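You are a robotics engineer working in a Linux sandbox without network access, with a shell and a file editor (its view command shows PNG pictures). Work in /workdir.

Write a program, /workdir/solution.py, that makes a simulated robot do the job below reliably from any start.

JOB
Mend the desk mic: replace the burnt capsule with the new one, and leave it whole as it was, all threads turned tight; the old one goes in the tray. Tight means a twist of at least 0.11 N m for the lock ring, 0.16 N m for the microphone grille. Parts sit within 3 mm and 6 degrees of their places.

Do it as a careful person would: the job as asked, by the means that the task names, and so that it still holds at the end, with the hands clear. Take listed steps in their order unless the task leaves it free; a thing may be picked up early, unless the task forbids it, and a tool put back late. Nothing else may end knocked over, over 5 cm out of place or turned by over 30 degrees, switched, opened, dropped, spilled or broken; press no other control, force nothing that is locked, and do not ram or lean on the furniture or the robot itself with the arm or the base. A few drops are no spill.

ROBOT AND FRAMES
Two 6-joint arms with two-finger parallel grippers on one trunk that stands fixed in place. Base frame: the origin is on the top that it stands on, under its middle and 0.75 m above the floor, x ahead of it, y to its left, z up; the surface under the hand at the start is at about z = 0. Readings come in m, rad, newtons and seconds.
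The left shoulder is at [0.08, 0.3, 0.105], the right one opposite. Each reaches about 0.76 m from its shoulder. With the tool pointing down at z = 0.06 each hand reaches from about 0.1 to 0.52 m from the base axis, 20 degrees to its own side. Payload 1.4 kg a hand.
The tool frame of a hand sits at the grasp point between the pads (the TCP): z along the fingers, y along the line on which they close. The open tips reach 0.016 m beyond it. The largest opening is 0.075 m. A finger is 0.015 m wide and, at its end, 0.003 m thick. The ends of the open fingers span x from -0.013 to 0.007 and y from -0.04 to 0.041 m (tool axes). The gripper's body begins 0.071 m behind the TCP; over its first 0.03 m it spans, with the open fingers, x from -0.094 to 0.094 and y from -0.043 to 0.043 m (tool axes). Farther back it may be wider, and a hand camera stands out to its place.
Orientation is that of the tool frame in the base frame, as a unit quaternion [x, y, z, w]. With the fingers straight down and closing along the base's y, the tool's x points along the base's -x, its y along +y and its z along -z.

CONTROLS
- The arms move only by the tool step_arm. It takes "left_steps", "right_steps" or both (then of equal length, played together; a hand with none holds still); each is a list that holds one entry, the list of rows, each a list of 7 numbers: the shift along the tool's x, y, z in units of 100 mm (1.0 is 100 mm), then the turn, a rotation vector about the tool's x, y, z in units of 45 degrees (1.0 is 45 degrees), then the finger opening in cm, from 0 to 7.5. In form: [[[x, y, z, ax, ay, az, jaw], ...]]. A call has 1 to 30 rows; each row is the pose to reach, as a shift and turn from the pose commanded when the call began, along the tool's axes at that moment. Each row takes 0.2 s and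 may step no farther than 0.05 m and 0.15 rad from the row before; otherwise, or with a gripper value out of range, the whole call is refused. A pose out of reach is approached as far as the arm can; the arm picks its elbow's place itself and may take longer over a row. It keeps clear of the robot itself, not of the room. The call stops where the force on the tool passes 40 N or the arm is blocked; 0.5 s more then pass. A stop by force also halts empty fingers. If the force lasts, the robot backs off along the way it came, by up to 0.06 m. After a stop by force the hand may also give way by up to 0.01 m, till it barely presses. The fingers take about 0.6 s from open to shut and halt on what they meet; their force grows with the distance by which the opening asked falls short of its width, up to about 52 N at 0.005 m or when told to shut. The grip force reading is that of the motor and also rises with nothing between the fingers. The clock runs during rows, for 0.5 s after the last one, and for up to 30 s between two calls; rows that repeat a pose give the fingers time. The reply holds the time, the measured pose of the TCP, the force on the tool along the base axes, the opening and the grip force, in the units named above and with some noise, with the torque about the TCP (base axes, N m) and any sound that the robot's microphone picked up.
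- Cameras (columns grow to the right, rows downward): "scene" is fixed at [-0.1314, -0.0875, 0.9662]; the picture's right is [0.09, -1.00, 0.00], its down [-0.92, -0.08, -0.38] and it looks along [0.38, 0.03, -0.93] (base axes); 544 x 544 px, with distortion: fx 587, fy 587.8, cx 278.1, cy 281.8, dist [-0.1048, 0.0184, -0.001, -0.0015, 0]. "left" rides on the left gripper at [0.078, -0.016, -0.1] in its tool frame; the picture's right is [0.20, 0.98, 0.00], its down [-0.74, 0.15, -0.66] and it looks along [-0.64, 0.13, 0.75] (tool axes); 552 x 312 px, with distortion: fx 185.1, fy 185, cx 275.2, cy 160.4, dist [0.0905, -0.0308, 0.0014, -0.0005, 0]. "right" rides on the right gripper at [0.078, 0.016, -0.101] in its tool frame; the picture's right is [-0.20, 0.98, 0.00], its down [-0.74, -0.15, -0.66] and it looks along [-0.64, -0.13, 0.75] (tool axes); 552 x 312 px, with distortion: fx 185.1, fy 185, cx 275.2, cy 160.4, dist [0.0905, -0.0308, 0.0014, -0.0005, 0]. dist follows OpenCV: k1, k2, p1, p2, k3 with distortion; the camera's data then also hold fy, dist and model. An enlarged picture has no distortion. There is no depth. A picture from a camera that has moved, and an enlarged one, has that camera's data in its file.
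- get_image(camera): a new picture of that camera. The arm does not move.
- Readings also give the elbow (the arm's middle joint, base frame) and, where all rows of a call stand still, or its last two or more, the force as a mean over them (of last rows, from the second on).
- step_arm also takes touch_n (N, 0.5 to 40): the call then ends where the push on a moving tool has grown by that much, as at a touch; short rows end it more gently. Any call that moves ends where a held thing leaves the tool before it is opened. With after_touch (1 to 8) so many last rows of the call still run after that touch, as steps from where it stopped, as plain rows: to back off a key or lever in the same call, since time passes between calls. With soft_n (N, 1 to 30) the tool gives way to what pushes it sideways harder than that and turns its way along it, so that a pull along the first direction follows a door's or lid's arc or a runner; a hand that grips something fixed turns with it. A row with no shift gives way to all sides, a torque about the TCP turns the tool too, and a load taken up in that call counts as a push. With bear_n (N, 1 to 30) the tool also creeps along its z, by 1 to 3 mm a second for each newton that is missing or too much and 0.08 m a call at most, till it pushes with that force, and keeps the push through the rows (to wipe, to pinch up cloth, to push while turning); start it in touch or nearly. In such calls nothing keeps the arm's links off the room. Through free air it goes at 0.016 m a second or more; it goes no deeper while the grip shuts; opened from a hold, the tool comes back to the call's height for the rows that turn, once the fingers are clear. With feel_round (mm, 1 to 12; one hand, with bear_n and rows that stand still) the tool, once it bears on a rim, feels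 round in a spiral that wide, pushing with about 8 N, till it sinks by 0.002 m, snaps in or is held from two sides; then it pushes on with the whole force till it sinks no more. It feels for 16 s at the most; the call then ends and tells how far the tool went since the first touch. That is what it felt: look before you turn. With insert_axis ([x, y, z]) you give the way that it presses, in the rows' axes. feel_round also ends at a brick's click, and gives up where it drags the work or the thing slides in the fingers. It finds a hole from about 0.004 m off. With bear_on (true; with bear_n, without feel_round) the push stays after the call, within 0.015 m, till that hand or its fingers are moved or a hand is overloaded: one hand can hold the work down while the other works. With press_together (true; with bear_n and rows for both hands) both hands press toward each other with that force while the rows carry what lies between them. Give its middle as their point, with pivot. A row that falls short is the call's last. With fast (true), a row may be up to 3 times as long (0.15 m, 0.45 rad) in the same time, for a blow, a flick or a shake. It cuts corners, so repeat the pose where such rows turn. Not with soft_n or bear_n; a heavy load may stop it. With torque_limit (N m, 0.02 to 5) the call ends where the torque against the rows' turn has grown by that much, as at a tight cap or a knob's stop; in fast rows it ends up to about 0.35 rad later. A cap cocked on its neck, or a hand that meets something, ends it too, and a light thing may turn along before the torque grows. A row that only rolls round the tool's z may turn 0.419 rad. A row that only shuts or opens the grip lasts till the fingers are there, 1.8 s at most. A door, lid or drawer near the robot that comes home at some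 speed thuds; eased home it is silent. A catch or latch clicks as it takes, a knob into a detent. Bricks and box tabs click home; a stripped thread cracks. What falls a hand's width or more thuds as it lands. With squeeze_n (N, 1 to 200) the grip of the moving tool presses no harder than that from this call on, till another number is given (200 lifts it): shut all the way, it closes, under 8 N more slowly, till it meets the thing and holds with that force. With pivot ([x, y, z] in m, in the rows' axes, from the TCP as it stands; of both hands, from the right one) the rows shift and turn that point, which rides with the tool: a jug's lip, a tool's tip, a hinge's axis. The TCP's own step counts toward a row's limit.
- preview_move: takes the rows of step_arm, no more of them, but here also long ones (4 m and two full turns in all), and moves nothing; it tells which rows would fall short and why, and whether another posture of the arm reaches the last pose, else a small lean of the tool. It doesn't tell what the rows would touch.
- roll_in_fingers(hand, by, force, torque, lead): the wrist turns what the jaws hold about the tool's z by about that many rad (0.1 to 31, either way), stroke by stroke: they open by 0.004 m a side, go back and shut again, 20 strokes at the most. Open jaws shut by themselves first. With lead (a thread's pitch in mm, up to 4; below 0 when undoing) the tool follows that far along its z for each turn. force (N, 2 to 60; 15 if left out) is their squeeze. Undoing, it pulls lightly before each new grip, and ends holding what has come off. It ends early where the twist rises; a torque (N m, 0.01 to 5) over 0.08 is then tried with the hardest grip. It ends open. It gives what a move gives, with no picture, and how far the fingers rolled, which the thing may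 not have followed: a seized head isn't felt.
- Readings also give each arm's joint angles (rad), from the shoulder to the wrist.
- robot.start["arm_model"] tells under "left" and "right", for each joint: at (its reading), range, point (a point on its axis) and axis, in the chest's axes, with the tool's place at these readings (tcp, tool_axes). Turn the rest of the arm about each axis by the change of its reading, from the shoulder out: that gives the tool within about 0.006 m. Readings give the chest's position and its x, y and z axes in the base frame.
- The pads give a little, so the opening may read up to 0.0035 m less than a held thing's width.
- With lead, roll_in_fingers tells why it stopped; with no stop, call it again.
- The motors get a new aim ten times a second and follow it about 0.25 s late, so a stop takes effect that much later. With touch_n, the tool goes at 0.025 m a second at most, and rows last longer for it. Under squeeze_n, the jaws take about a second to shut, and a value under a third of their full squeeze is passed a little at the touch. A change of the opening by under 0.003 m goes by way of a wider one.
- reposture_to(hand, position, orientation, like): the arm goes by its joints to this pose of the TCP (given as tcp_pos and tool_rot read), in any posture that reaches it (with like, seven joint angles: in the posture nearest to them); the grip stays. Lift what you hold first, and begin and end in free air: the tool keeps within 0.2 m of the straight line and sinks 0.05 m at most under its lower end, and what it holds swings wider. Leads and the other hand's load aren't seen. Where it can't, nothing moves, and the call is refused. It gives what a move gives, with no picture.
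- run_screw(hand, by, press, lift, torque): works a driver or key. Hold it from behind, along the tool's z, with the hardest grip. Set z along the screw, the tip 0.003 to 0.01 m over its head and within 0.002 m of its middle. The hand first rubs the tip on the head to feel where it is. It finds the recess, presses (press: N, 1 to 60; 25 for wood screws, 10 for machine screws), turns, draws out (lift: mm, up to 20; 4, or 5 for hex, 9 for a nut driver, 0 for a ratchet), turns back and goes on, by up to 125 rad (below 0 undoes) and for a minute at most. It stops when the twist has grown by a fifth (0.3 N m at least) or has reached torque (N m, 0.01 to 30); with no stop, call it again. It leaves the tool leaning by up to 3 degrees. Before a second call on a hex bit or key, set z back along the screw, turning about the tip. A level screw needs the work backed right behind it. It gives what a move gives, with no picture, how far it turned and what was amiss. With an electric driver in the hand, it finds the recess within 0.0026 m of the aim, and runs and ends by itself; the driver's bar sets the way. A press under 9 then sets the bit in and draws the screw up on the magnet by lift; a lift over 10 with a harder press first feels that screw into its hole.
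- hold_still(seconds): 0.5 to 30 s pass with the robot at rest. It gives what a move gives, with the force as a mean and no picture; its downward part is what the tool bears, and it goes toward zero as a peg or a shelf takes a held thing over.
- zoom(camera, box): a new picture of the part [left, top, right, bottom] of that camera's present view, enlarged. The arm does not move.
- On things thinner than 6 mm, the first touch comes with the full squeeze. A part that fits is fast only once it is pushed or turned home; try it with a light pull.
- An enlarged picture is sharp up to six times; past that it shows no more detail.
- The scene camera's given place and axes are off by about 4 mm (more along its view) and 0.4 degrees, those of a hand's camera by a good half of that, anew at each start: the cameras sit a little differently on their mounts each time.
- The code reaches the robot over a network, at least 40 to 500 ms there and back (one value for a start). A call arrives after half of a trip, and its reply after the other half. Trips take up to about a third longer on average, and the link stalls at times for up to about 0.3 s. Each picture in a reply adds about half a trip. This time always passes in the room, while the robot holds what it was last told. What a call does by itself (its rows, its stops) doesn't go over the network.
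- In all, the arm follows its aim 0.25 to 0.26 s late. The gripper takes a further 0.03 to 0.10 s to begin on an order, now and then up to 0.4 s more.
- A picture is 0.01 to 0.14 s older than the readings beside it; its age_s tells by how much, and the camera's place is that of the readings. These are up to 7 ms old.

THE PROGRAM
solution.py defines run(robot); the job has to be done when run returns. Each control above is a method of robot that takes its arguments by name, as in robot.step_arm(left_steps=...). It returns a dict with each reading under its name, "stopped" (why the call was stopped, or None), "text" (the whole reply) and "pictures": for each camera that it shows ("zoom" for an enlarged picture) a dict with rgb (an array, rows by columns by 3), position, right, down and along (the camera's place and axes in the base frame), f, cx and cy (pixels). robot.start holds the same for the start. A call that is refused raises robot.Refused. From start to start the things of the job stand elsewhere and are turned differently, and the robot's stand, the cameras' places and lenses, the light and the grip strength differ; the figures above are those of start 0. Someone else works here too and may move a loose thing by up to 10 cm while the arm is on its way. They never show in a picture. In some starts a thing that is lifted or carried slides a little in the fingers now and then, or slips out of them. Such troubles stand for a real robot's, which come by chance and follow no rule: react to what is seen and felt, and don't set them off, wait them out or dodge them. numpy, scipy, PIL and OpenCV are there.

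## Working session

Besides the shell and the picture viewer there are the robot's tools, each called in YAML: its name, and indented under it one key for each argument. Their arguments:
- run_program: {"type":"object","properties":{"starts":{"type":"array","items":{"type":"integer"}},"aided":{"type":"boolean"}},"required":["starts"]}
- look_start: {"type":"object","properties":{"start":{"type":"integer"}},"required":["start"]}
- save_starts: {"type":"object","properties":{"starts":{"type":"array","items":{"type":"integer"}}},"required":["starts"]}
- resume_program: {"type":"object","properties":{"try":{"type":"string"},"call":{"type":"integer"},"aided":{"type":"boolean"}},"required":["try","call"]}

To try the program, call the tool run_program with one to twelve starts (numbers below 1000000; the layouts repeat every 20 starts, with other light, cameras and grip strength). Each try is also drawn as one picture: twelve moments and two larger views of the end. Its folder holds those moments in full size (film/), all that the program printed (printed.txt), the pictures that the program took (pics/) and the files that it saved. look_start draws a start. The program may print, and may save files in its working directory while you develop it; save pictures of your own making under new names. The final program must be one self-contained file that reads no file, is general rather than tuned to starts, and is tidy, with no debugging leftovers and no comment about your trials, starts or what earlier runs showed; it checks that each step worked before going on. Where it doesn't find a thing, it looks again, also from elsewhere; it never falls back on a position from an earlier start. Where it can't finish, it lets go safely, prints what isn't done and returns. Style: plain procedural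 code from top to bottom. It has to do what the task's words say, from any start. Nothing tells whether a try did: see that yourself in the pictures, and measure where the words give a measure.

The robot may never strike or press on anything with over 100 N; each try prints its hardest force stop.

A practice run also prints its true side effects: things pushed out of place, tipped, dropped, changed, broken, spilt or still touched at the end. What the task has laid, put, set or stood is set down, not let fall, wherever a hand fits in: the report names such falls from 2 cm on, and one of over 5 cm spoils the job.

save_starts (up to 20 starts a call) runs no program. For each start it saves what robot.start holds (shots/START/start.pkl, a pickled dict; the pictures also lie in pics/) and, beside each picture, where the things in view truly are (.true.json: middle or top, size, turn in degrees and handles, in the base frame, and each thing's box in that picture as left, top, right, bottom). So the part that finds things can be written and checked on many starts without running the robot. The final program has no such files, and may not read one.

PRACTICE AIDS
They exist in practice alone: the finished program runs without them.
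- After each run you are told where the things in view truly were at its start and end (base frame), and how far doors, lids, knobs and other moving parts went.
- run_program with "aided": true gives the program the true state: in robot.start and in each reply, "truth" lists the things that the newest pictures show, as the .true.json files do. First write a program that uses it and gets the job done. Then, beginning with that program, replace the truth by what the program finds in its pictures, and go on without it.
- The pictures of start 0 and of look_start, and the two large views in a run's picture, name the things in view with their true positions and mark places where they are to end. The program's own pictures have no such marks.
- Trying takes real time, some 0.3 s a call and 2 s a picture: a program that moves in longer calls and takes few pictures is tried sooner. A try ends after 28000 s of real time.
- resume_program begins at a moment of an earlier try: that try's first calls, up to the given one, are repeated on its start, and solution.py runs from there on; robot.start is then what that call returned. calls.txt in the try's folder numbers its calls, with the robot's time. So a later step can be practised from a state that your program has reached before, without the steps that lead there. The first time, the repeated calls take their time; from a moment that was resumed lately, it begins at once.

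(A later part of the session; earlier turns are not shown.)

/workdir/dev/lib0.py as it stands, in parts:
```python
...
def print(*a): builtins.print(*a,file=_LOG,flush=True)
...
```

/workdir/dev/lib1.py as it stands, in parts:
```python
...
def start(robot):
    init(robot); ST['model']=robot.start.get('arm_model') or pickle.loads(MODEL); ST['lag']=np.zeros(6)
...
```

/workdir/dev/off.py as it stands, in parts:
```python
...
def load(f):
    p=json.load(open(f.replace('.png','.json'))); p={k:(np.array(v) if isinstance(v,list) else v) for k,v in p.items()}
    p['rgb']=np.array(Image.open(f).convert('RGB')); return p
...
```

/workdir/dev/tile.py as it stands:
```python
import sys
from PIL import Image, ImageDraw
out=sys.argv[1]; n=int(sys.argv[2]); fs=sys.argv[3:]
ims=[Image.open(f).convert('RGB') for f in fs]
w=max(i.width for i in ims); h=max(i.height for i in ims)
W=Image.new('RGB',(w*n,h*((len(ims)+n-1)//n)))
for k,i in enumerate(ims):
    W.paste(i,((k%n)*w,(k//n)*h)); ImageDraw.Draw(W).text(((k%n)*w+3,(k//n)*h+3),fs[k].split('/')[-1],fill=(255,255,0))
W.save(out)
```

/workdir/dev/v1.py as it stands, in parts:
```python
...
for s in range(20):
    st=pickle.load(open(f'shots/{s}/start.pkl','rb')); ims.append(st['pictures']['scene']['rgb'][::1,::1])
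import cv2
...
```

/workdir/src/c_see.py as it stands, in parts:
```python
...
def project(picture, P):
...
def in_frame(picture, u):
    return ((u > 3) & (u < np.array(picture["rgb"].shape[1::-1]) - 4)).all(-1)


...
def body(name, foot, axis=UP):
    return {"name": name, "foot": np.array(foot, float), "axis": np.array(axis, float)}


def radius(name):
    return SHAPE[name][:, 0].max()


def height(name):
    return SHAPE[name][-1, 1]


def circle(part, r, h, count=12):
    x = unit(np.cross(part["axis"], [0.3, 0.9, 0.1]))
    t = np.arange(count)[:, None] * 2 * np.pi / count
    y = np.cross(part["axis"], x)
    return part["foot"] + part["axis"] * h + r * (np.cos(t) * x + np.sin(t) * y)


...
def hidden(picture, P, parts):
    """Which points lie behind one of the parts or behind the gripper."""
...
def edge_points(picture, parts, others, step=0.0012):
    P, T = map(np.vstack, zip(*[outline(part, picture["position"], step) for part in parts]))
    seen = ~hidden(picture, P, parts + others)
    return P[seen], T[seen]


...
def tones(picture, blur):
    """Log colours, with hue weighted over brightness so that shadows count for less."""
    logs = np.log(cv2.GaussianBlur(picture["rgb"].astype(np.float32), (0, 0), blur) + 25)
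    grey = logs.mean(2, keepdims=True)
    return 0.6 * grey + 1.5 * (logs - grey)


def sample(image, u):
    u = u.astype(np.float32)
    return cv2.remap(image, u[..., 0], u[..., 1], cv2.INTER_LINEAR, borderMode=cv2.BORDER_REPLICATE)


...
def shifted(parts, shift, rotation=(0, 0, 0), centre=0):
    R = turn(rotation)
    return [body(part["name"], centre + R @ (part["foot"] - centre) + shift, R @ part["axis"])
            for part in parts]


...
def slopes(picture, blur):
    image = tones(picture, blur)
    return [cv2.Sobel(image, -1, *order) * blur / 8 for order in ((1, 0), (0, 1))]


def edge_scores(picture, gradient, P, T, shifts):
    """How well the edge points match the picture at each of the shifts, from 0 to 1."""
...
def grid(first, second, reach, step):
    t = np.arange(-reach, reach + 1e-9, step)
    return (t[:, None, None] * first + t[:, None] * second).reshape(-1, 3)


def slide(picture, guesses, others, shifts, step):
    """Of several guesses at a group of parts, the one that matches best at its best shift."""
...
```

View /workdir/dev/t.png

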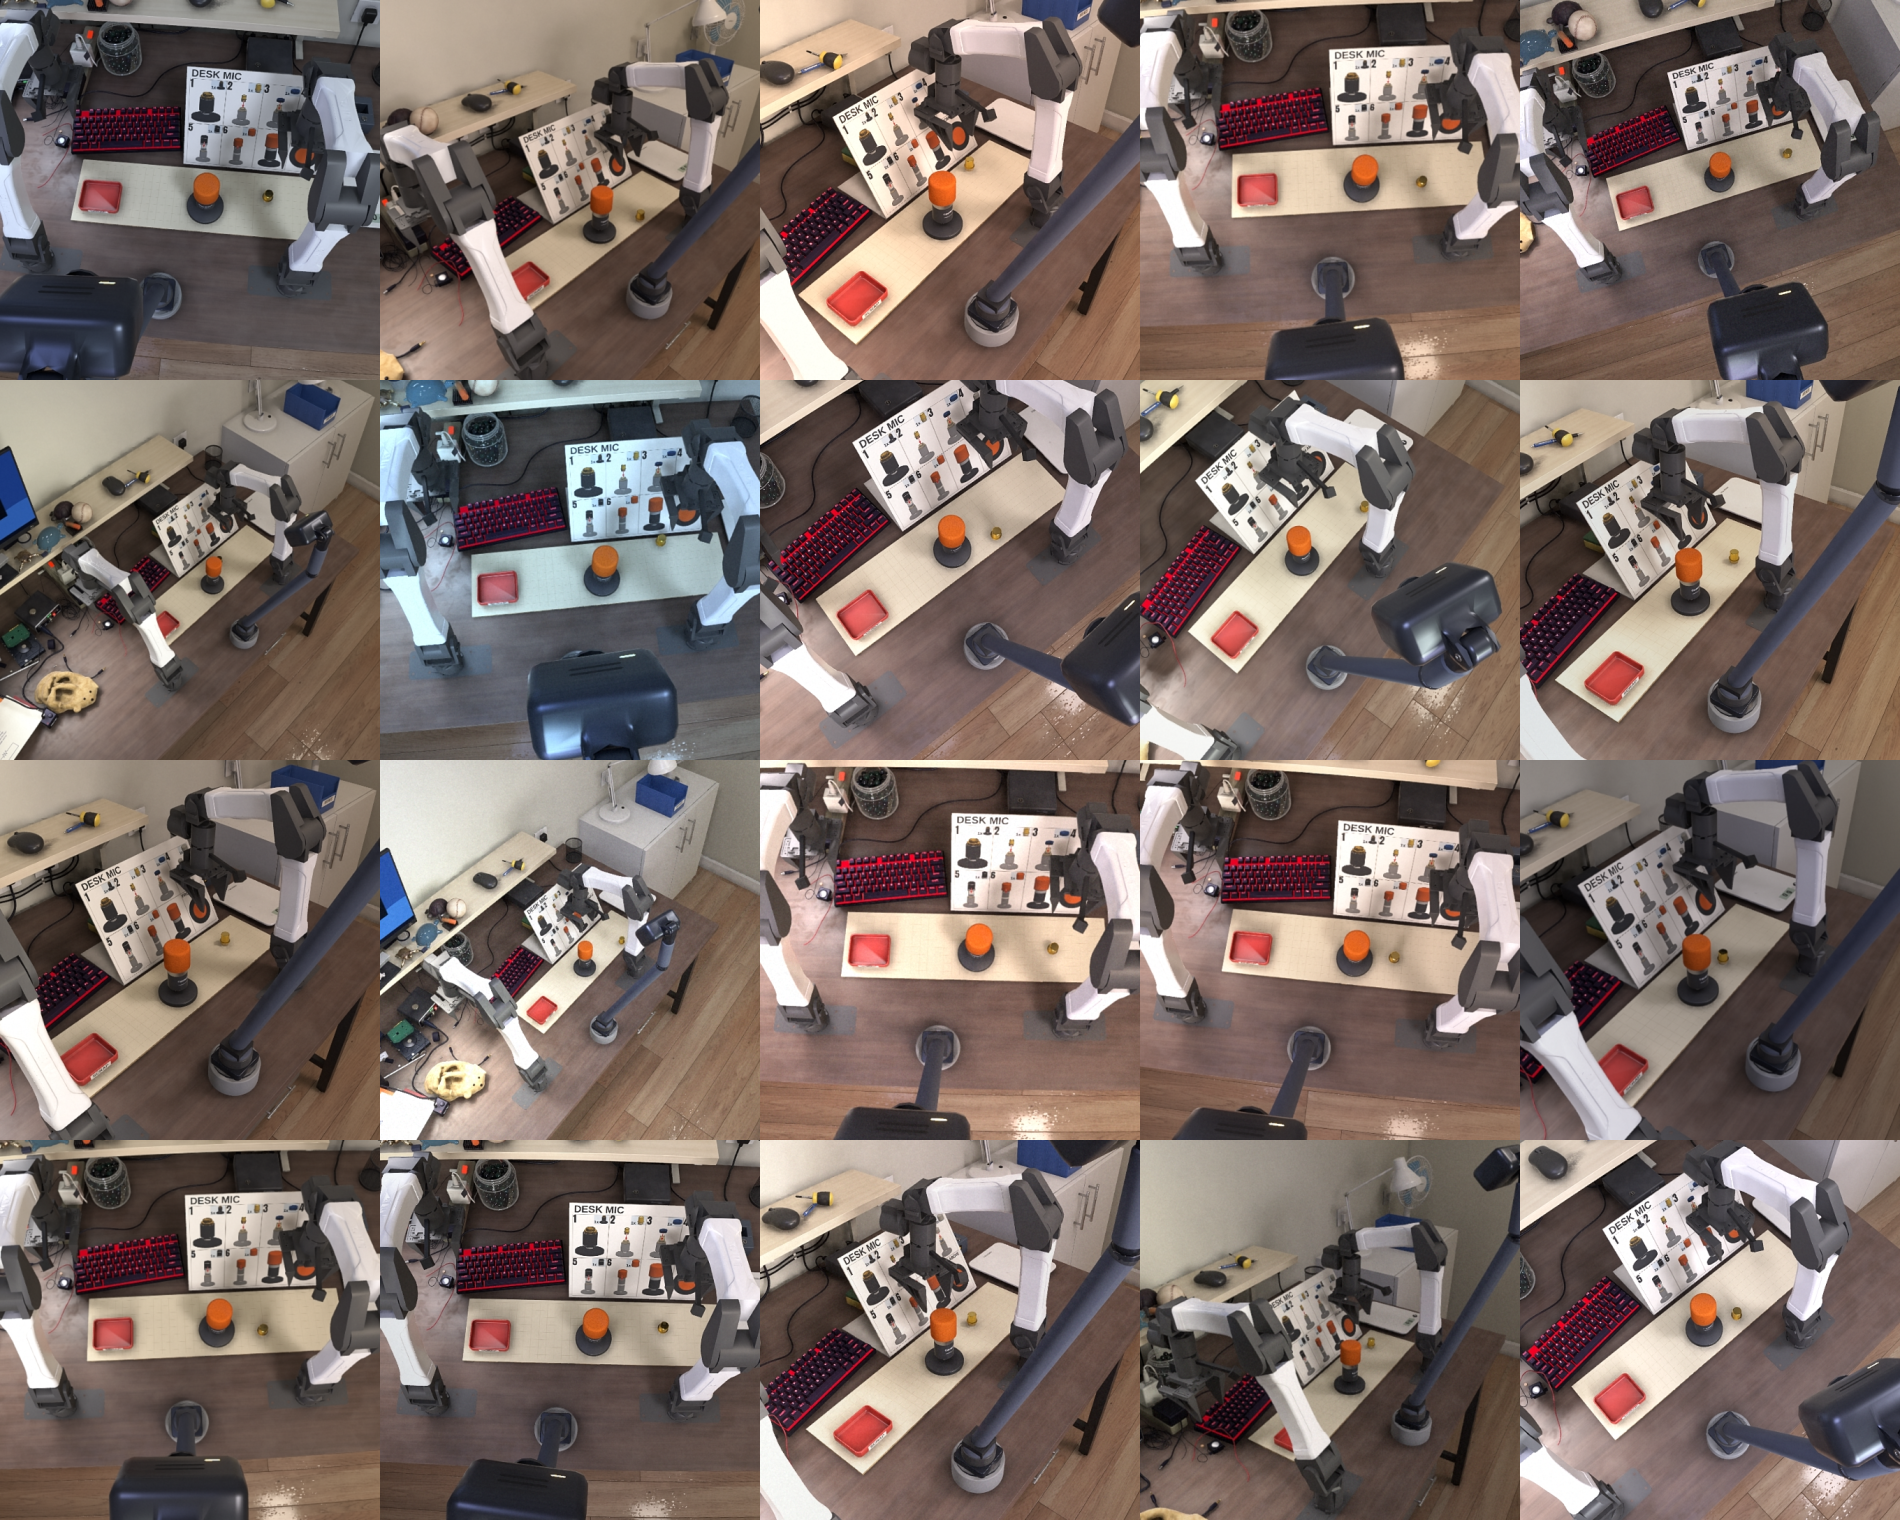

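View /workdir/dev/t3.png

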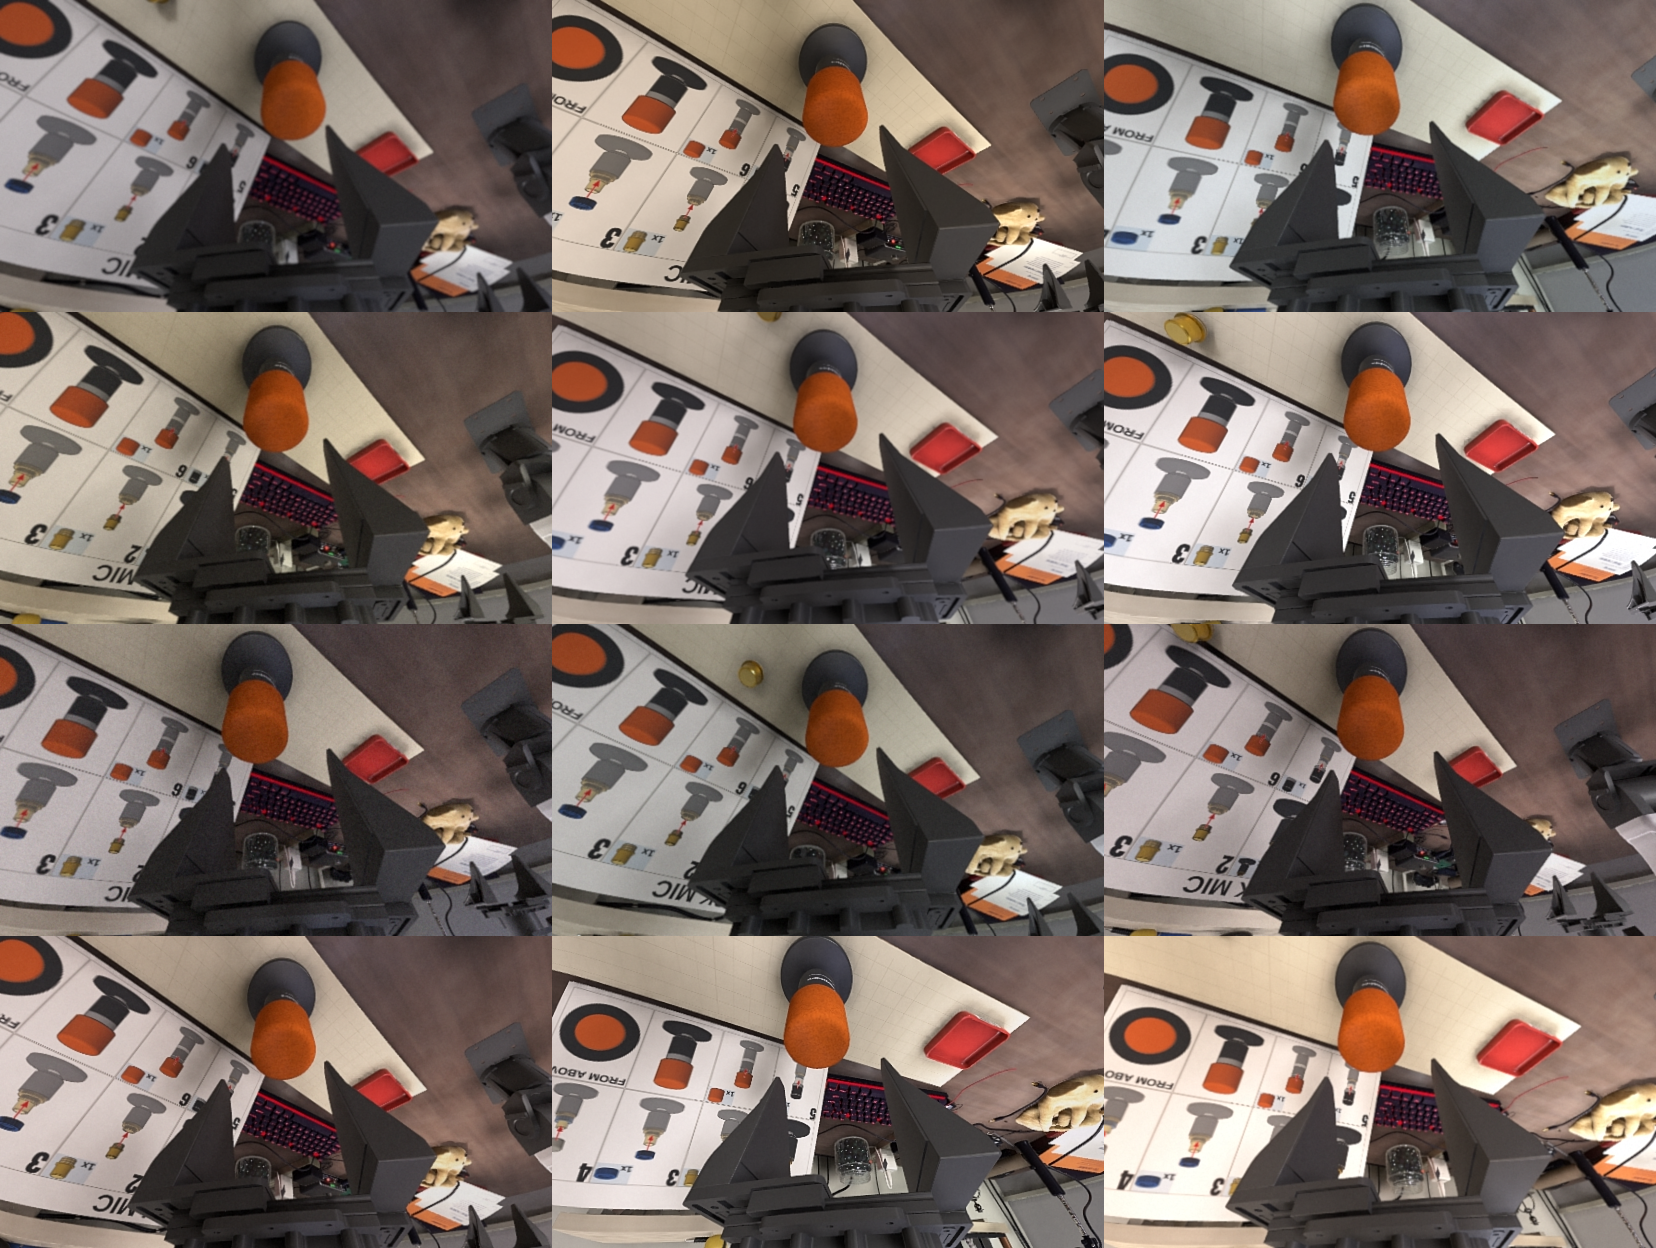

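```bash
cd /workdir; for r in 010 011 012 013 014; do echo $r; ls runs/${r}_start10 | tr '\n' ' '; ls runs/${r}_start10/pics | tr '\n' ' '; echo; done; cat dev/o4.py | head -60
```

```text
010
calls.txt f01.jpg f02.jpg f03.jpg f04.jpg f05.jpg f06.jpg f07.jpg film film.png k01.pkl k02.pkl k03.pkl k04.pkl k05.pkl k06.pkl k07.pkl k08.pkl k09.pkl k10.pkl k11.pkl k12.pkl log.txt pics printed.txt solution.py 040_zoom.json 040_zoom.png 042_right.json 042_right.png 043_zoom.json 043_zoom.png 045_zoom.json 045_zoom.png 048_zoom.json 048_zoom.png 051_zoom.json 051_zoom.png 053_zoom.json 053_zoom.png 056_zoom.json 056_zoom.png 058_zoom.json 058_zoom.png 066_zoom.json 066_zoom.png 068_zoom.json 068_zoom.png 070_zoom.json 070_zoom.png 074_zoom.json 074_zoom.png 086_zoom.json 086_zoom.png 
011
calls.txt film film.png k01.pkl k02.pkl k03.pkl k04.pkl k05.pkl k06.pkl log.txt pics printed.txt solution.py 098_right.json 098_right.png 099_zoom.json 099_zoom.png 110_zoom.json 110_zoom.png 121_zoom.json 121_zoom.png 132_zoom.json 132_zoom.png 143_zoom.json 143_zoom.png 154_zoom.json 154_zoom.png 
012
calls.txt film film.png k01.pkl k02.pkl k03.pkl k04.pkl k05.pkl k06.pkl k07.pkl log.txt pics printed.txt solution.py 156_zoom.json 156_zoom.png 159_right.json 159_right.png 160_zoom.json 160_zoom.png 162_zoom.json 162_zoom.png 163_scene.json 163_scene.png 164_zoom.json 164_zoom.png 172_zoom.json 172_zoom.png 175_zoom.json 175_zoom.png 176_zoom.json 176_zoom.png 178_zoom.json 178_zoom.png 
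013
calls.txt f01.jpg f08.jpg film film.png k01.pkl k02.pkl k03.pkl k04.pkl k05.pkl k06.pkl k07.pkl k08.pkl k09.pkl k10.pkl k11.pkl k12.pkl k13.pkl k14.pkl k15.pkl log.txt pics printed.txt solution.py 181_zoom.json 181_zoom.png 183_right.json 183_right.png 184_zoom.json 184_zoom.png 190_zoom.json 190_zoom.png 191_scene.json 191_scene.png 192_zoom.json 192_zoom.png 194_zoom.json 194_zoom.png 201_zoom.json 201_zoom.png 204_zoom.json 204_zoom.png 205_zoom.json 205_zoom.png 207_zoom.json 207_zoom.png 211_zoom.json 211_zoom.png 214_zoom.json 214_zoom.png 223_zoom.json 223_zoom.png 232_zoom.json 232_zoom.png 241_zoom.json 241_zoom.png 250_zoom.json 250_zoom.png 258_zoom.json 258_zoom.png 
014
calls.txt f07.jpg f16.jpg f20.jpg f22.jpg f27.jpg film film.png k01.pkl k02.pkl k03.pkl k04.pkl k05.pkl k06.pkl k07.pkl k08.pkl k09.pkl k10.pkl k11.pkl k12.pkl k13.pkl k14.pkl k15.pkl k16.pkl k17.pkl k18.pkl k19.pkl k20.pkl k21.pkl k22.pkl k23.pkl k24.pkl k25.pkl k26.pkl k27.pkl log.txt pics printed.txt solution.py 261_zoom.json 261_zoom.png 265_right.json 265_right.png 266_zoom.json 266_zoom.png 269_zoom.json 269_zoom.png 270_scene.json 270_scene.png 271_zoom.json 271_zoom.png 273_zoom.json 273_zoom.png 274_zoom.json 274_zoom.png 280_zoom.json 280_zoom.png 283_zoom.json 283_zoom.png 284_zoom.json 284_zoom.png 291_zoom.json 291_zoom.png 300_zoom.json 300_zoom.png 301_zoom.json 301_zoom.png 304_zoom.json 304_zoom.png 307_zoom.json 307_zoom.png 309_zoom.json 309_zoom.png 312_zoom.json 312_zoom.png 316_zoom.json 316_zoom.png 317_zoom.json 317_zoom.png 320_zoom.json 320_zoom.png 322_zoom.json 322_zoom.png 323_zoom.json 323_zoom.png 325_zoom.json 325_zoom.png 327_zoom.json 327_zoom.png 332_zoom.json 332_zoom.png 334_zoom.json 334_zoom.png 336_zoom.json 336_zoom.png 339_zoom.json 339_zoom.png 340_zoom.json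 340_zoom.png 
exec(open('/workdir/dev/cal.py').read().split("if __name__")[0])
from scipy.optimize import least_squares
p=pickle.load(open('dev/dims.pkl','rb'))|dict(cb=11.05,cbh=33,cp=11)
st=pickle.load(open('shots/10/start.pkl','rb')); ST['model']=st['arm_model']
V=np.array([[10.9, -53.8, -48.7], [8.9, -42.4, -14.9], [6.9, -39.2, 14.3], [6.9, -36.1, 13.2], [-5.1, -36.5, 13.6], [-28.1, -34.7, -24.5], [10.9, 58.4, -53.8], [8.9, 44.2, -15.5], [6.9, 40.1, 14.5], [6.9, 37.4, 12.9], [-5.1, 37.1, 10.6], [-28.1, 37.2, -25.4]])
c=np.array([78.3,16.2,-100]); V=(c+(V-c)*1.018-[0,.3,0])/1000; print((V*1000).round(1).tolist())
SEG=[(i,i+1) for i in(0,1,2,3,4,6,7,8,9,10)]
P=np.vstack([V[i]+(V[j]-V[i])*((np.arange(n)+.5)/n)[:,None] for i,j in SEG for n in[max(2,int(np.linalg.norm(V[j]-V[i])/.0012))]])
T=np.vstack([np.tile(unit(V[j]-V[i]),(n,1)) for i,j in SEG for n in[max(2,int(np.linalg.norm(V[j]-V[i])/.0012))]])
s=st; R0=Rot.from_quat(s['right_tool_rot']).as_matrix(); AX={k:R0.T@s['pictures']['right'][k] for k in('right','down','along')}
def intool(pic,pos): return dict(pic,position=np.array(pos),**AX)
def mount(pic):
    pos=np.array([.0783,.0162,-.1]); F=feat(pic['rgb'])
    for R in(16,12,8,5,3,2,2):
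        q=intool(pic,pos); u=proj(q,P); t=proj(q,P+T*1e-4)-u; t/=np.linalg.norm(t,axis=1)[:,None]; n=np.c_[t[:,1],-t[:,0]]
        d,w0=nearest(F,u,n,R); w0=w0*((u>3)&(u<[548,311])).all(1); J=-np.stack([((proj(q,P+e*1e-5)-u)*n).sum(1)/1e-5 for e in np.eye(3)],1)
        w=w0/(1+(d/(R/2))**2)**2; pos+=np.linalg.solve(J.T@(J*w[:,None]),J.T@(w*d))
    return pos,((abs(d)<1.2)&(w0>.15)).mean()
ms=[mount(kload(r,k)) for r,k in((10,6),(10,7),(10,5),(10,2),(7,1),(7,8))]
for m in ms: print(m[0]*1000,m[1])
pos=np.median([m[0] for m in ms],0)
obs=[]
for r,k,names,o in sets[:17]:
    pic=kload(r,k); s=pic['state']; pt,R=np.array(s['right_tcp_pos']),Rot.from_quat(s['right_tool_rot']).as_matrix()
    B=shift_search(pic,build(p,names,o,A),R=50); B,q,rms=fit(pic,B,sa=.03)
    Rc=np.c_[pic['right'],pic['down'],pic['along']]; Rt=np.c_[AX['right'],AX['down'],AX['along']]@np.linalg.inv(Rc)
    ot=pos+Rt@(B[0]['o']+B[0]['a']*.1-pic['position']); at=Rt@B[0]['a']
    q=ik('right',pt,R,np.array(s['right_joint angles'])[IDX]); obs.append((q,ot,at,r,k))
def world(x,ob):
    pt,R,_=fk('right',ob[0]+np.r_[0,0,0,x[:3]]); return pt+R@ob[1],R@Rot.from_rotvec(x[3:6]).apply(ob[2])
def res(x): 
    W=[world(x,o) for o in obs[3:9]]; c=np.mean([w[0] for w in W],0)
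    return np.r_[np.ravel([np.r_[(w[0]-c)/.0005,w[1][:2]/.003] for w in W]),x[3:6]/.004]
x=least_squares(res,np.zeros(6)).x; print(np.degrees(x))
for o in obs: print(o[3:],round(np.degrees(o[0][5])),(world(0*x,o)[0]*1000).round(1),(world(x,o)[0]*1000).round(1),world(x,o)[1][:2])
```

```bash
cd /workdir; python3 dev/tile.py dev/t.png 3 runs/012_start10/pics/159_right.png runs/013_start10/pics/183_right.png runs/014_start10/pics/265_right.png runs/014_start10/pics/266_zoom.png runs/014_start10/pics/273_zoom.png runs/014_start10/pics/283_zoom.png runs/014_start10/pics/304_zoom.png runs/014_start10/pics/317_zoom.png runs/014_start10/pics/322_zoom.png runs/014_start10/pics/332_zoom.png runs/014_start10/pics/336_zoom.png runs/014_start10/pics/340_zoom.png
```

```text
(no output)
```

View /workdir/dev/t.png

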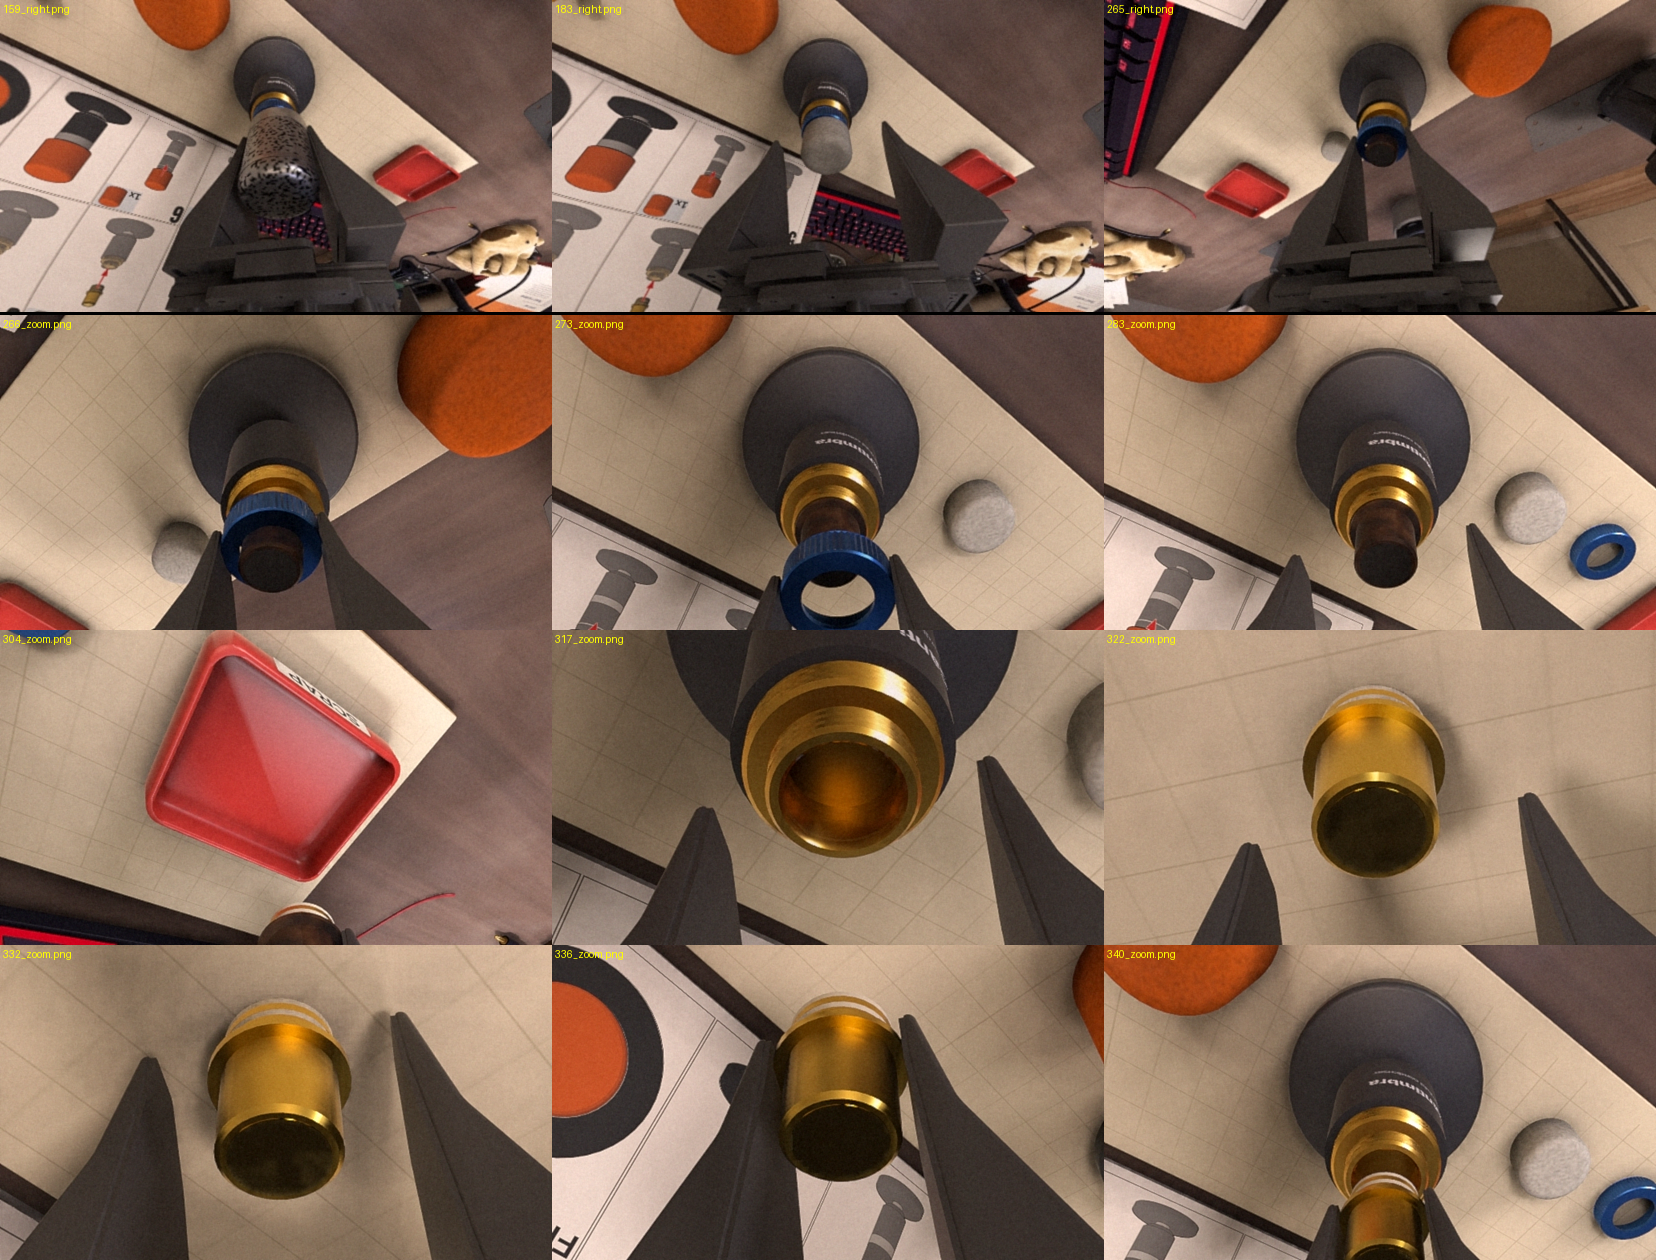

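```bash
cd /workdir; cut -c1-220 dev/e10.py | head -60; echo ------; cut -c1-200 runs/013_start10/log.txt | sed -n 1,200p | tail -45; head -12 runs/014_start10/calls.txt | cut -c1-200; df -h /workdir | tail -1
```

```text
def run(robot):
    start(robot); ST['off']=np.array([0,-.0024,0]); tab=TAB
    m=np.array([.231,-.085,0]); a=unit(np.array([-.015,.038,1])); u=np.array([.7,.7,0])
    o=np.array([.2365,-.094,.008])
    B=[body(BASE,BMARK,o,a),body(RING,[],o+a*.083,a),body(LINER,[],o+a*.095,a)]
    move(*at(tab,45,.115)); B=locate(B,R=15)
    exact(B[0]['o']+B[0]['a']*.114,upright(B[0]['a'],45))
    grip(0,squeeze_n=12); show(H,'grip'); hlook(B); keep(szoom(m+[0,0,.11],.04)); truth()
    move(pose(H)[0]+a*.035,step=.005); show(H,'lift'); hlook(B); truth()
    park([.21,.005],0,.15,.025,jaw=5.5)
    move(pose(H)[0]*[1,1,0]+[0,0,.15]); keep(szoom([.21,.005,.02],.04)); truth()
    move(m-u*.03+[0,0,.15],upright(a,45)); B=B[:2]
    hlook(B); keep(szoom(m+[0,0,.10],.04)); truth()
    h=.1005
    move(*at(tab,45,h+.003)); B=locate(B,R=15); print((B[0]['o']+B[0]['a']*.1)*1000)
    path(sweep(tab,45,-55,h,h,step=15),fast=True)
    for k in range(8):
        exact(*at(tab,-55,h),n=1)
        grip(0,squeeze_n=30); show(H,'grip')
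        if k==0: keep(szoom(m+[0,0,.10],.04))
        f=8 if k==0 else 2
        path([at(tab,-55,h)]*2+sweep(tab,-55,155,h,h+.0005,step=15),press=f,fast=True); show(H,'turn'); h+=.0005
        path([at(tab,155,h)]*2,press=[0,-2],hold=2); show(H,'pull')
        hlook(B); truth()
        if k>1 and ST['r']['right_wrist_force'][2]>-2.2 and pose(H)[0][2]-at(tab,155,h)[0][2]>.002: break
        path([at(tab,155,h)])
        grip(5.2); path(sweep(tab,155,-55,h,h,step=15),fast=True)
------
   T microphone grille [0.224, -0.4, 0.037] [0.045, 0.045, 0.062] yaw -29.0 tilt 0 [0.006, 0.068] 
   T desk mic [0.231, -0.086, 0.051] [0.092, 0.092, 0.09] yaw -87.0 tilt 0 [0.006, 0.096] 
lift 255.0 right [ 0.2307 -0.089   0.1585] z [ 0.0217 -0.0473 -0.9986] yaw 44.9 F [-0.9, -1.6, -1.5] T [0.03, -0.04, 0.03] w 0.0342 12.9 None
   T foam liner [0.231, -0.082, 0.149] [0.035, 0.035, 0.026] yaw -87.0 tilt 0 [0.136, 0.163] 
touch 261.2 right [0.2087 0.0015 0.0278] z [ 0.01   -0.048  -0.9988] yaw 0.1 F [-1.1, -2.8, -0.6] T [0.05, 0.0, -0.02] w 0.0342 12.5 stopped in row 6 (right hand): the force on the tool changed by as 
   T foam liner [0.212, 0.003, 0.019] [0.035, 0.035, 0.026] yaw -132.0 tilt 0 [0.006, 0.032] 
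   T burnt capsule [0.231, -0.086, 0.101] [0.027, 0.027, 0.034] yaw -87.0 tilt 0 [0.084, 0.118] 
  fit  8 [236.3339 -90.2478  89.7491] [0.0113 0.0454 0.9989] 0.59 0.53
[236.5254 -89.4765 106.7305]
    exact 0 [ 0.5051 -0.5179 -1.4997] [-0.1  0.1 -0.3]
grip 274.2 right [ 0.2321 -0.0856  0.1026] z [ 0.0074 -0.0332 -0.9994] yaw -55.4 F [-1.1, 1.1, -0.3] T [-0.01, 0.01, -0.04] w 0.0352 29.4 None
turn 278.4 right [ 0.2387 -0.089   0.1063] z [ 0.025  -0.0444 -0.9987] yaw 155.1 F [3.0, 1.2, 7.4] T [0.05, 0.07, -0.02] w 0.0352 28.7 None
pull 279.9 right [ 0.2396 -0.0888  0.1071] z [ 0.0312 -0.0438 -0.9986] yaw 155.0 F [1.5, -0.6, -3.5] T [-0.11, -0.01, 0.0] w 0.0352 29.6 None
   T lock ring [0.231, -0.086, 0.096] [0.036, 0.036, 0.012] yaw 123.0 tilt 0 [0.09, 0.102] 
    exact 0 [ 0.0101 -1.0358 -0.8993] [-0.3  0.   0.3]
grip 288.1 right [ 0.2326 -0.0857  0.1037] z [ 0.0164 -0.0378 -0.9992] yaw -54.8 F [-1.0, 0.7, -1.1] T [0.01, -0.03, -0.02] w 0.0352 27.4 None
turn 292.1 right [ 0.2383 -0.0886  0.1076] z [ 0.0252 -0.0426 -0.9988] yaw 154.5 F [2.5, 0.7, 2.0] T [0.15, -0.04, -0.06] w 0.0352 27.2 None
pull 293.6 right [ 0.2387 -0.0887  0.1079] z [ 0.0331 -0.0443 -0.9985] yaw 154.8 F [1.4, 0.8, -0.3] T [-0.15, 0.05, -0.03] w 0.0352 27.3 None
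   T lock ring [0.231, -0.086, 0.096] [0.036, 0.036, 0.012] yaw -28.0 tilt 0 [0.09, 0.102] 
   T burnt capsule [0.23, -0.086, 0.101] [0.027, 0.027, 0.034] yaw -87.0 tilt 0 [0.084, 0.118] 
   T desk mic [0.231, -0.086, 0.051] [0.092, 0.092, 0.09] yaw -86.0 tilt 0 [0.006, 0.096] 
    exact 0 [ 0.9152 -1.4537 -0.999 ] [-0.7  0.1 -0. ]
grip 301.8 right [ 0.2325 -0.0867  0.1037] z [ 0.0127 -0.0404 -0.9991] yaw -55.0 F [-0.5, 0.2, -0.3] T [-0.03, 0.07, 0.02] w 0.0349 29.2 None
turn 305.7 right [ 0.2378 -0.088   0.1079] z [ 0.0251 -0.0426 -0.9988] yaw 154.4 F [0.8, -0.4, 1.9] T [0.35, -0.13, -0.02] w 0.0349 29.1 None
pull 307.2 right [ 0.2383 -0.0881  0.1083] z [ 0.0292 -0.0434 -0.9986] yaw 154.9 F [1.9, -0.1, -1.5] T [0.07, -0.01, 0.0] w 0.0349 28.7 None
   T lock ring [0.23, -0.086, 0.097] [0.036, 0.036, 0.012] yaw -179.0 tilt 0 [0.091, 0.103] 
   T desk mic [0.23, -0.086, 0.051] [0.092, 0.092, 0.09] yaw -86.0 tilt 0 [0.006, 0.096] 
    exact 0 [ 0.6202 -2.3716  1.1014] [-0.7  0.  -0.5]
grip 315.3 right [ 0.2328 -0.0869  0.1063] z [ 0.0179 -0.0433 -0.9989] yaw -55.6 F [-0.4, -0.1, 0.9] T [-0.06, 0.03, 0.03] w 0.0352 27.1 None
turn 319.4 right [ 0.2368 -0.0876  0.1108] z [ 0.0271 -0.0347 -0.999 ] yaw 155.0 F [2.6, 1.6, 5.1] T [-0.02, 0.03, -0.06] w 0.0352 27.4 None
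pull 320.9 right [ 0.2383 -0.0885  0.1107] z [ 0.0281 -0.0391 -0.9988] yaw 154.8 F [-0.5, -0.6, 2.9] T [-0.02, 0.06, 0.01] w 0.0352 27.5 None
   T lock ring [0.23, -0.086, 0.098] [0.036, 0.036, 0.012] yaw 31.0 tilt 0 [0.092, 0.104] 
    exact 0 [-2.8747 -0.8895 -0.3983] [-0.3  0.4  0.3]
grip 329.1 right [ 0.2305 -0.0848  0.105 ] z [ 0.0111 -0.0351 -0.9993] yaw -54.9 F [0.3, 0.0, 0.1] T [0.02, -0.01, 0.02] w 0.0355 28.8 None
turn 333.1 right [ 0.2384 -0.0888  0.1098] z [ 0.0238 -0.0401 -0.9989] yaw 154.8 F [3.4, 1.3, 1.6] T [-0.11, 0.09, -0.09] w 0.0355 28.5 None
pull 334.6 right [ 0.2384 -0.0893  0.1103] z [ 0.0301 -0.0396 -0.9988] yaw 154.7 F [2.3, 0.8, -5.4] T [-0.09, 0.0, 0.05] w 0.0352 28.6 None
   T lock ring [0.23, -0.086, 0.098] [0.036, 0.036, 0.012] yaw -119.0 tilt 0 [0.092, 0.105] 
   T desk mic [0.23, -0.086, 0.051] [0.092, 0.092, 0.09] yaw -86.0 tilt 0 [0.006, 0.097] 
    exact 0 [ 0.0303 -2.5074  1.2021] [-0.3  0.  -0. ]
grip 342.9 right [ 0.2326 -0.0868  0.1074] z [ 0.0154 -0.0396 -0.9991] yaw -55.0 F [-0.3, -1.3, 2.1] T [0.02, -0.03, 0.04] w 0.0352 27.9 None
turn 346.9 right [ 0.2358 -0.0871  0.1117] z [ 0.0138 -0.0297 -0.9995] yaw 154.7 F [1.1, 0.8, 2.0] T [0.01, -0.02, -0.01] w 0.0352 27.5 None
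pull 348.4 right [ 0.2371 -0.0875  0.1128] z [ 0.0225 -0.0276 -0.9994] yaw 154.7 F [0.4, 0.2, 1.2] T [0.0, 0.03, -0.03] w 0.0352 27.4 None
   T lock ring [0.23, -0.086, 0.099] [0.036, 0.036, 0.012] yaw 91.0 tilt 0 [0.093, 0.105] 
   T burnt capsule [0.23, -0.086, 0.101] [0.027, 0.027, 0.034] yaw -86.0 tilt 0 [0.084, 0.118] 
   T desk mic [0.23, -0.086, 0.051] [0.092, 0.092, 0.09] yaw -86.0 tilt 0 [0.006, 0.096] 
1 1.5 s step_arm
2 4.0 s step_arm
3 4.1 s zoom
4 5.5 s step_arm
5 6.4 s step_arm
6 6.6 s zoom
7 7.9 s step_arm
8 9.0 s step_arm
9 9.9 s step_arm
10 10.8 s step_arm
11 11.6 s step_arm
12 11.8 s zoom
/dev/vda        252G  1.7G   80G   3% /
```

```bash
cd /workdir; cat > src/d_find.py <<'E'

# ---------------------------------------------------------------- finding

CELL = 0.004
X, Y = np.eye(3)[:2]


def plane(lift=0.0):
    """A grid over the part of the desk that the right hand can reach."""
    x, y = np.mgrid[0.13:0.37:CELL, -0.58:0.34:CELL]
    return np.dstack([x, y, 0 * x + S["floor"] + lift])


def against_board(picture, blur=1.0):
    """The picture's tones less those of the board, which is the brighter half of the desk."""
    image, u = tones(picture, blur), project(picture, plane())
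    values = sample(image, u)[in_frame(picture, u)]
    if len(values) < 100:
        return image * 0
    return image - np.median(values[values.sum(1) >= np.median(values.sum(1))], 0)


def colour_scores(picture, image, parts, others, shifts):
    """How well the parts' colours match the picture at each of the shifts, from 0 to 1."""
    scores = []
    for part in parts:
        shape = SHAPE[part["name"]]
        P = np.vstack([circle(part, 0.8 * np.interp(h, shape[:, 1], shape[:, 0]), h, 8)
                       for h in height(part["name"]) * np.array([0.1, 0.5, 0.85])])
        P = P[~hidden(picture, P, others + [other for other in parts if other is not part])]
        if len(P):
            u = project(picture, shifts[:, None] + P)
            miss = np.linalg.norm(sample(image, u) - COLOUR[part["name"]], axis=2)
            scores.append(np.exp(-(miss / 0.6) ** 2) * in_frame(picture, u))
    return np.hstack(scores).mean(1) if scores else np.zeros(len(shifts))


def spot(picture, parts, others):
    """Where on the desk the parts show best in a wide picture, and how well (0 to 1)."""
    image = against_board(picture)
    depth = np.linalg.norm(plane().mean((0, 1)) - picture["position"])
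    gradient = slopes(picture, 1.2)
    fine, found = grid(X, Y, 0.006, 0.0015), []
    patch = grid(X, Y, 5 * CELL, CELL)
    for centre in plane()[5::11, 5::11].reshape(-1, 3):
        here = shifted(parts, centre - parts[0]["foot"])
        if in_frame(picture, project(picture, centre + patch)).any():
            scores = colour_scores(picture, image, here, others, patch)
            found.append((scores.max(), shifted(here, patch[scores.argmax()])))
    best = 0.0, parts
    for _, here in sorted(found, key=lambda pair: -pair[0])[:12]:
        if all(np.linalg.norm((here[0]["foot"] - other["foot"])[:2]) > radius(other["name"])
               for other in others):
            P, T = edge_points(picture, here, others, 0.003)
            if len(P) > 10:
                scores = (np.maximum(edge_scores(picture, gradient, P, T, fine), 0)
                          * colour_scores(picture, image, here, others, fine)) ** 0.5
                if scores.max() > best[0]:
                    best = scores.max(), shifted(here, fine[scores.argmax()])
    return best
E
cat > dev/o5.py <<'E'
import pickle,glob,json,sys,time,numpy as np
from PIL import Image
for f in ('a_head','b_arm','c_see','d_find'): exec(open(f'/workdir/src/{f}.py').read())
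S['floor']=.004
def tile(ims,n,out='/workdir/dev/t.png'):
    w=max(i.shape[1] for i in ims); h=max(i.shape[0] for i in ims)
    W=np.zeros((h*((len(ims)+n-1)//n),w*n,3),np.uint8)
    for k,i in enumerate(ims): W[(k//n)*h:(k//n)*h+i.shape[0],(k%n)*w:(k%n)*w+i.shape[1]]=i
    Image.fromarray(W).save(out)
def arr(p): return {k:(np.array(v) if isinstance(v,(list,tuple)) else v) for k,v in p.items()}
TN={'desk mic':'mic','burnt capsule':'burnt capsule','capsule':'capsule','lock ring':'lock ring','foam liner':'liner','microphone grille':'grille','foam windscreen':'windscreen','scrap tray':'tray'}
def kl(f):
    r=pickle.load(open(f,'rb')); pic=arr(list(r['pictures'].values())[0]); return pic,r
E
python3 - <<'E'
exec(open('/workdir/dev/o5.py').read())
pic,r=kl('runs/015_start0/k02.pkl'); print(r['truth'][:3] if isinstance(r['truth'],list) else r['truth']); print(r['state'].keys())
print(open('shots/0/pics/'+[f for f in __import__('os').listdir('shots/0/pics') if 'scene.true' in f][0]).read()[:600])
for run in (11,12,13,14):
  for f in sorted(glob.glob(f'runs/{run:03d}*/k*.pkl')):
    pic,r=kl(f)
    if 'dist' in pic: print(f,list(r['pictures']),[t['name'] for t in r['truth'] if t['name'] in TN])
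E
```

```text
[{'name': 'capsule', 'centre': [0.267, -0.239, 0.023], 'size': [0.027, 0.027, 0.034], 'yaw': 43.0, 'tilt': 0, 'foot_top_z': [0.006, 0.04]}, {'name': 'foam windscreen', 'centre': [0.231, -0.085, 0.123], 'size': [0.058, 0.058, 0.053], 'yaw': -90.0, 'tilt': 0, 'foot_top_z': [0.096, 0.149]}, {'name': 'scrap tray', 'top': [0.231, 0.177, 0.01], 'size': [0.094, 0.074], 'yaw': -90.0}]
dict_keys(['stopped', 'text', 'time_s', 'left_tcp_pos', 'left_tool_rot', 'left_wrist_force', 'left_torque', 'left_width', 'left_grip_force', 'left_joint angles', 'left_elbow', 'right_tcp_pos', 'right_tool_rot', 'right_wrist_force', 'right_torque', 'right_width', 'right_grip_force', 'right_joint angles', 'right_elbow', "right joints allow a turn about the tool's z of", 'chest position', 'chest axes', 'truth'])
{"time_s": 0.0, "things": [{"name": "capsule", "centre": [0.267, -0.239, 0.023], "size": [0.027, 0.027, 0.034], "yaw": 43.0, "tilt": 0, "foot_top_z": [0.006, 0.04], "box": [376, 271, 391, 290]}, {"name": "foam windscreen", "centre": [0.231, -0.085, 0.123], "size": [0.058, 0.058, 0.053], "yaw": -90.0, "tilt": 0, "foot_top_z": [0.096, 0.149], "box": [277, 247, 315, 293]}, {"name": "scrap tray", "top": [0.231, 0.177, 0.01], "size": [0.094, 0.074], "yaw": -90.0}, {"name": "caps lock key", "centre": [0.403, 0.265, 0.026], "handles": [[0.403, 0.265, 0.032]], "moves": "slides", "axis": [0.0, 0.0, -1.
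```

```bash
cd /workdir; cat > dev/o6.py <<'E'
exec(open('/workdir/dev/o5.py').read())
np.set_printoptions(precision=2,suppress=True,linewidth=200)
import collections
C=collections.defaultdict(list)
def probe(pic,truth,reach):
    T={TN[t['name']]:t for t in truth if t['name'] in TN}
    image=against_board(pic)
    for n,t in T.items():
        if n=='tray':
            continue
        b=body(n,[*t['centre'][:2],t['foot_top_z'][0]])
        parts=[b]
        if n=='windscreen' and b['foot'][2]>.05: parts=[body('mic',b['foot']-UP*.09),body('grille',b['foot']-UP*.016),b]
        elif b['foot'][2]>.02 or n=='mic': continue
        parts=slide(pic,[parts],[],grid(X,Y,reach,.0015),.0015)
        P,Tn=edge_points(pic,parts,[],.003)
        if len(P)<10: continue
        sc=edge_scores(pic,slopes(pic,1.2),P,Tn,np.zeros((1,3)))[0]
        if sc<.3: continue
        for part in parts:
            shape=SHAPE[part['name']]
            P = np.vstack([circle(part, 0.8 * np.interp(h, shape[:, 1], shape[:, 0]), h, 8) for h in height(part["name"]) * np.array([0.1, 0.5, 0.85])])
            P = P[~hidden(pic, P, [o for o in parts if o is not part])]
            if len(P) and (len(parts)==1 or part['name']!='grille'):
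                v=sample(image,project(pic,P)[None])[0]; C[part['name']].append((np.median(v,0),np.median(np.linalg.norm(v-np.median(v,0),axis=1)),sc,pic['rgb'].shape[0]))
for s in range(20):
    st=pickle.load(open(f'shots/{s}/start.pkl','rb')); tr=json.load(open(glob.glob(f'shots/{s}/pics/*scene.true.json')[0]))['things']
    probe(arr(st['pictures']['scene']),tr,.008)
for f in sorted(glob.glob('runs/015*/k0[24].pkl'))+sorted(glob.glob('runs/01[1-4]*/k*.pkl')):
    pic,r=kl(f)
    if 'dist' in pic: probe(pic,r['truth'],.025)
for n,v in C.items():
    for h in (544,312):
        w=[x for x in v if x[3]==h]
        if w:
            a=np.array([x[0] for x in w]); print(n,h,len(w),'med',np.median(a,0),'sd',a.std(0),'within',np.mean([x[1] for x in w]).round(2),'edge',np.percentile([x[2] for x in w],[0,50,100]))
for f in sorted(glob.glob('runs/01[1-4]*/k*.pkl')):
    pic,r=kl(f)
    if 'dist' in pic: print(f,list(r['pictures']),[(t['name'][:8],t.get('centre')) for t in r['truth'] if t['name'] in TN and t.get('foot_top_z',[1])[0]<.02])
E
python3 dev/o6.py
```

```text
capsule 544 19 med [-0.05 -0.22 -0.89] sd [0.1  0.08 0.09] within 0.2 edge [0.57 0.88 1.  ]
capsule 312 16 med [-0.07 -0.23 -0.84] sd [0.09 0.08 0.21] within 0.14 edge [0.31 0.9  0.98]
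mic 544 20 med [-0.62 -0.59 -0.44] sd [0.06 0.05 0.05] within 0.14 edge [0.46 0.9  0.98]
mic 312 17 med [-0.6  -0.56 -0.37] sd [0.07 0.06 0.1 ] within 0.21 edge [0.7  0.84 0.95]
windscreen 544 20 med [ 0.53 -0.34 -1.27] sd [0.05 0.05 0.05] within 0.11 edge [0.46 0.9  0.98]
windscreen 312 17 med [ 0.44 -0.41 -1.3 ] sd [0.13 0.05 0.14] within 0.21 edge [0.7  0.84 0.95]
```

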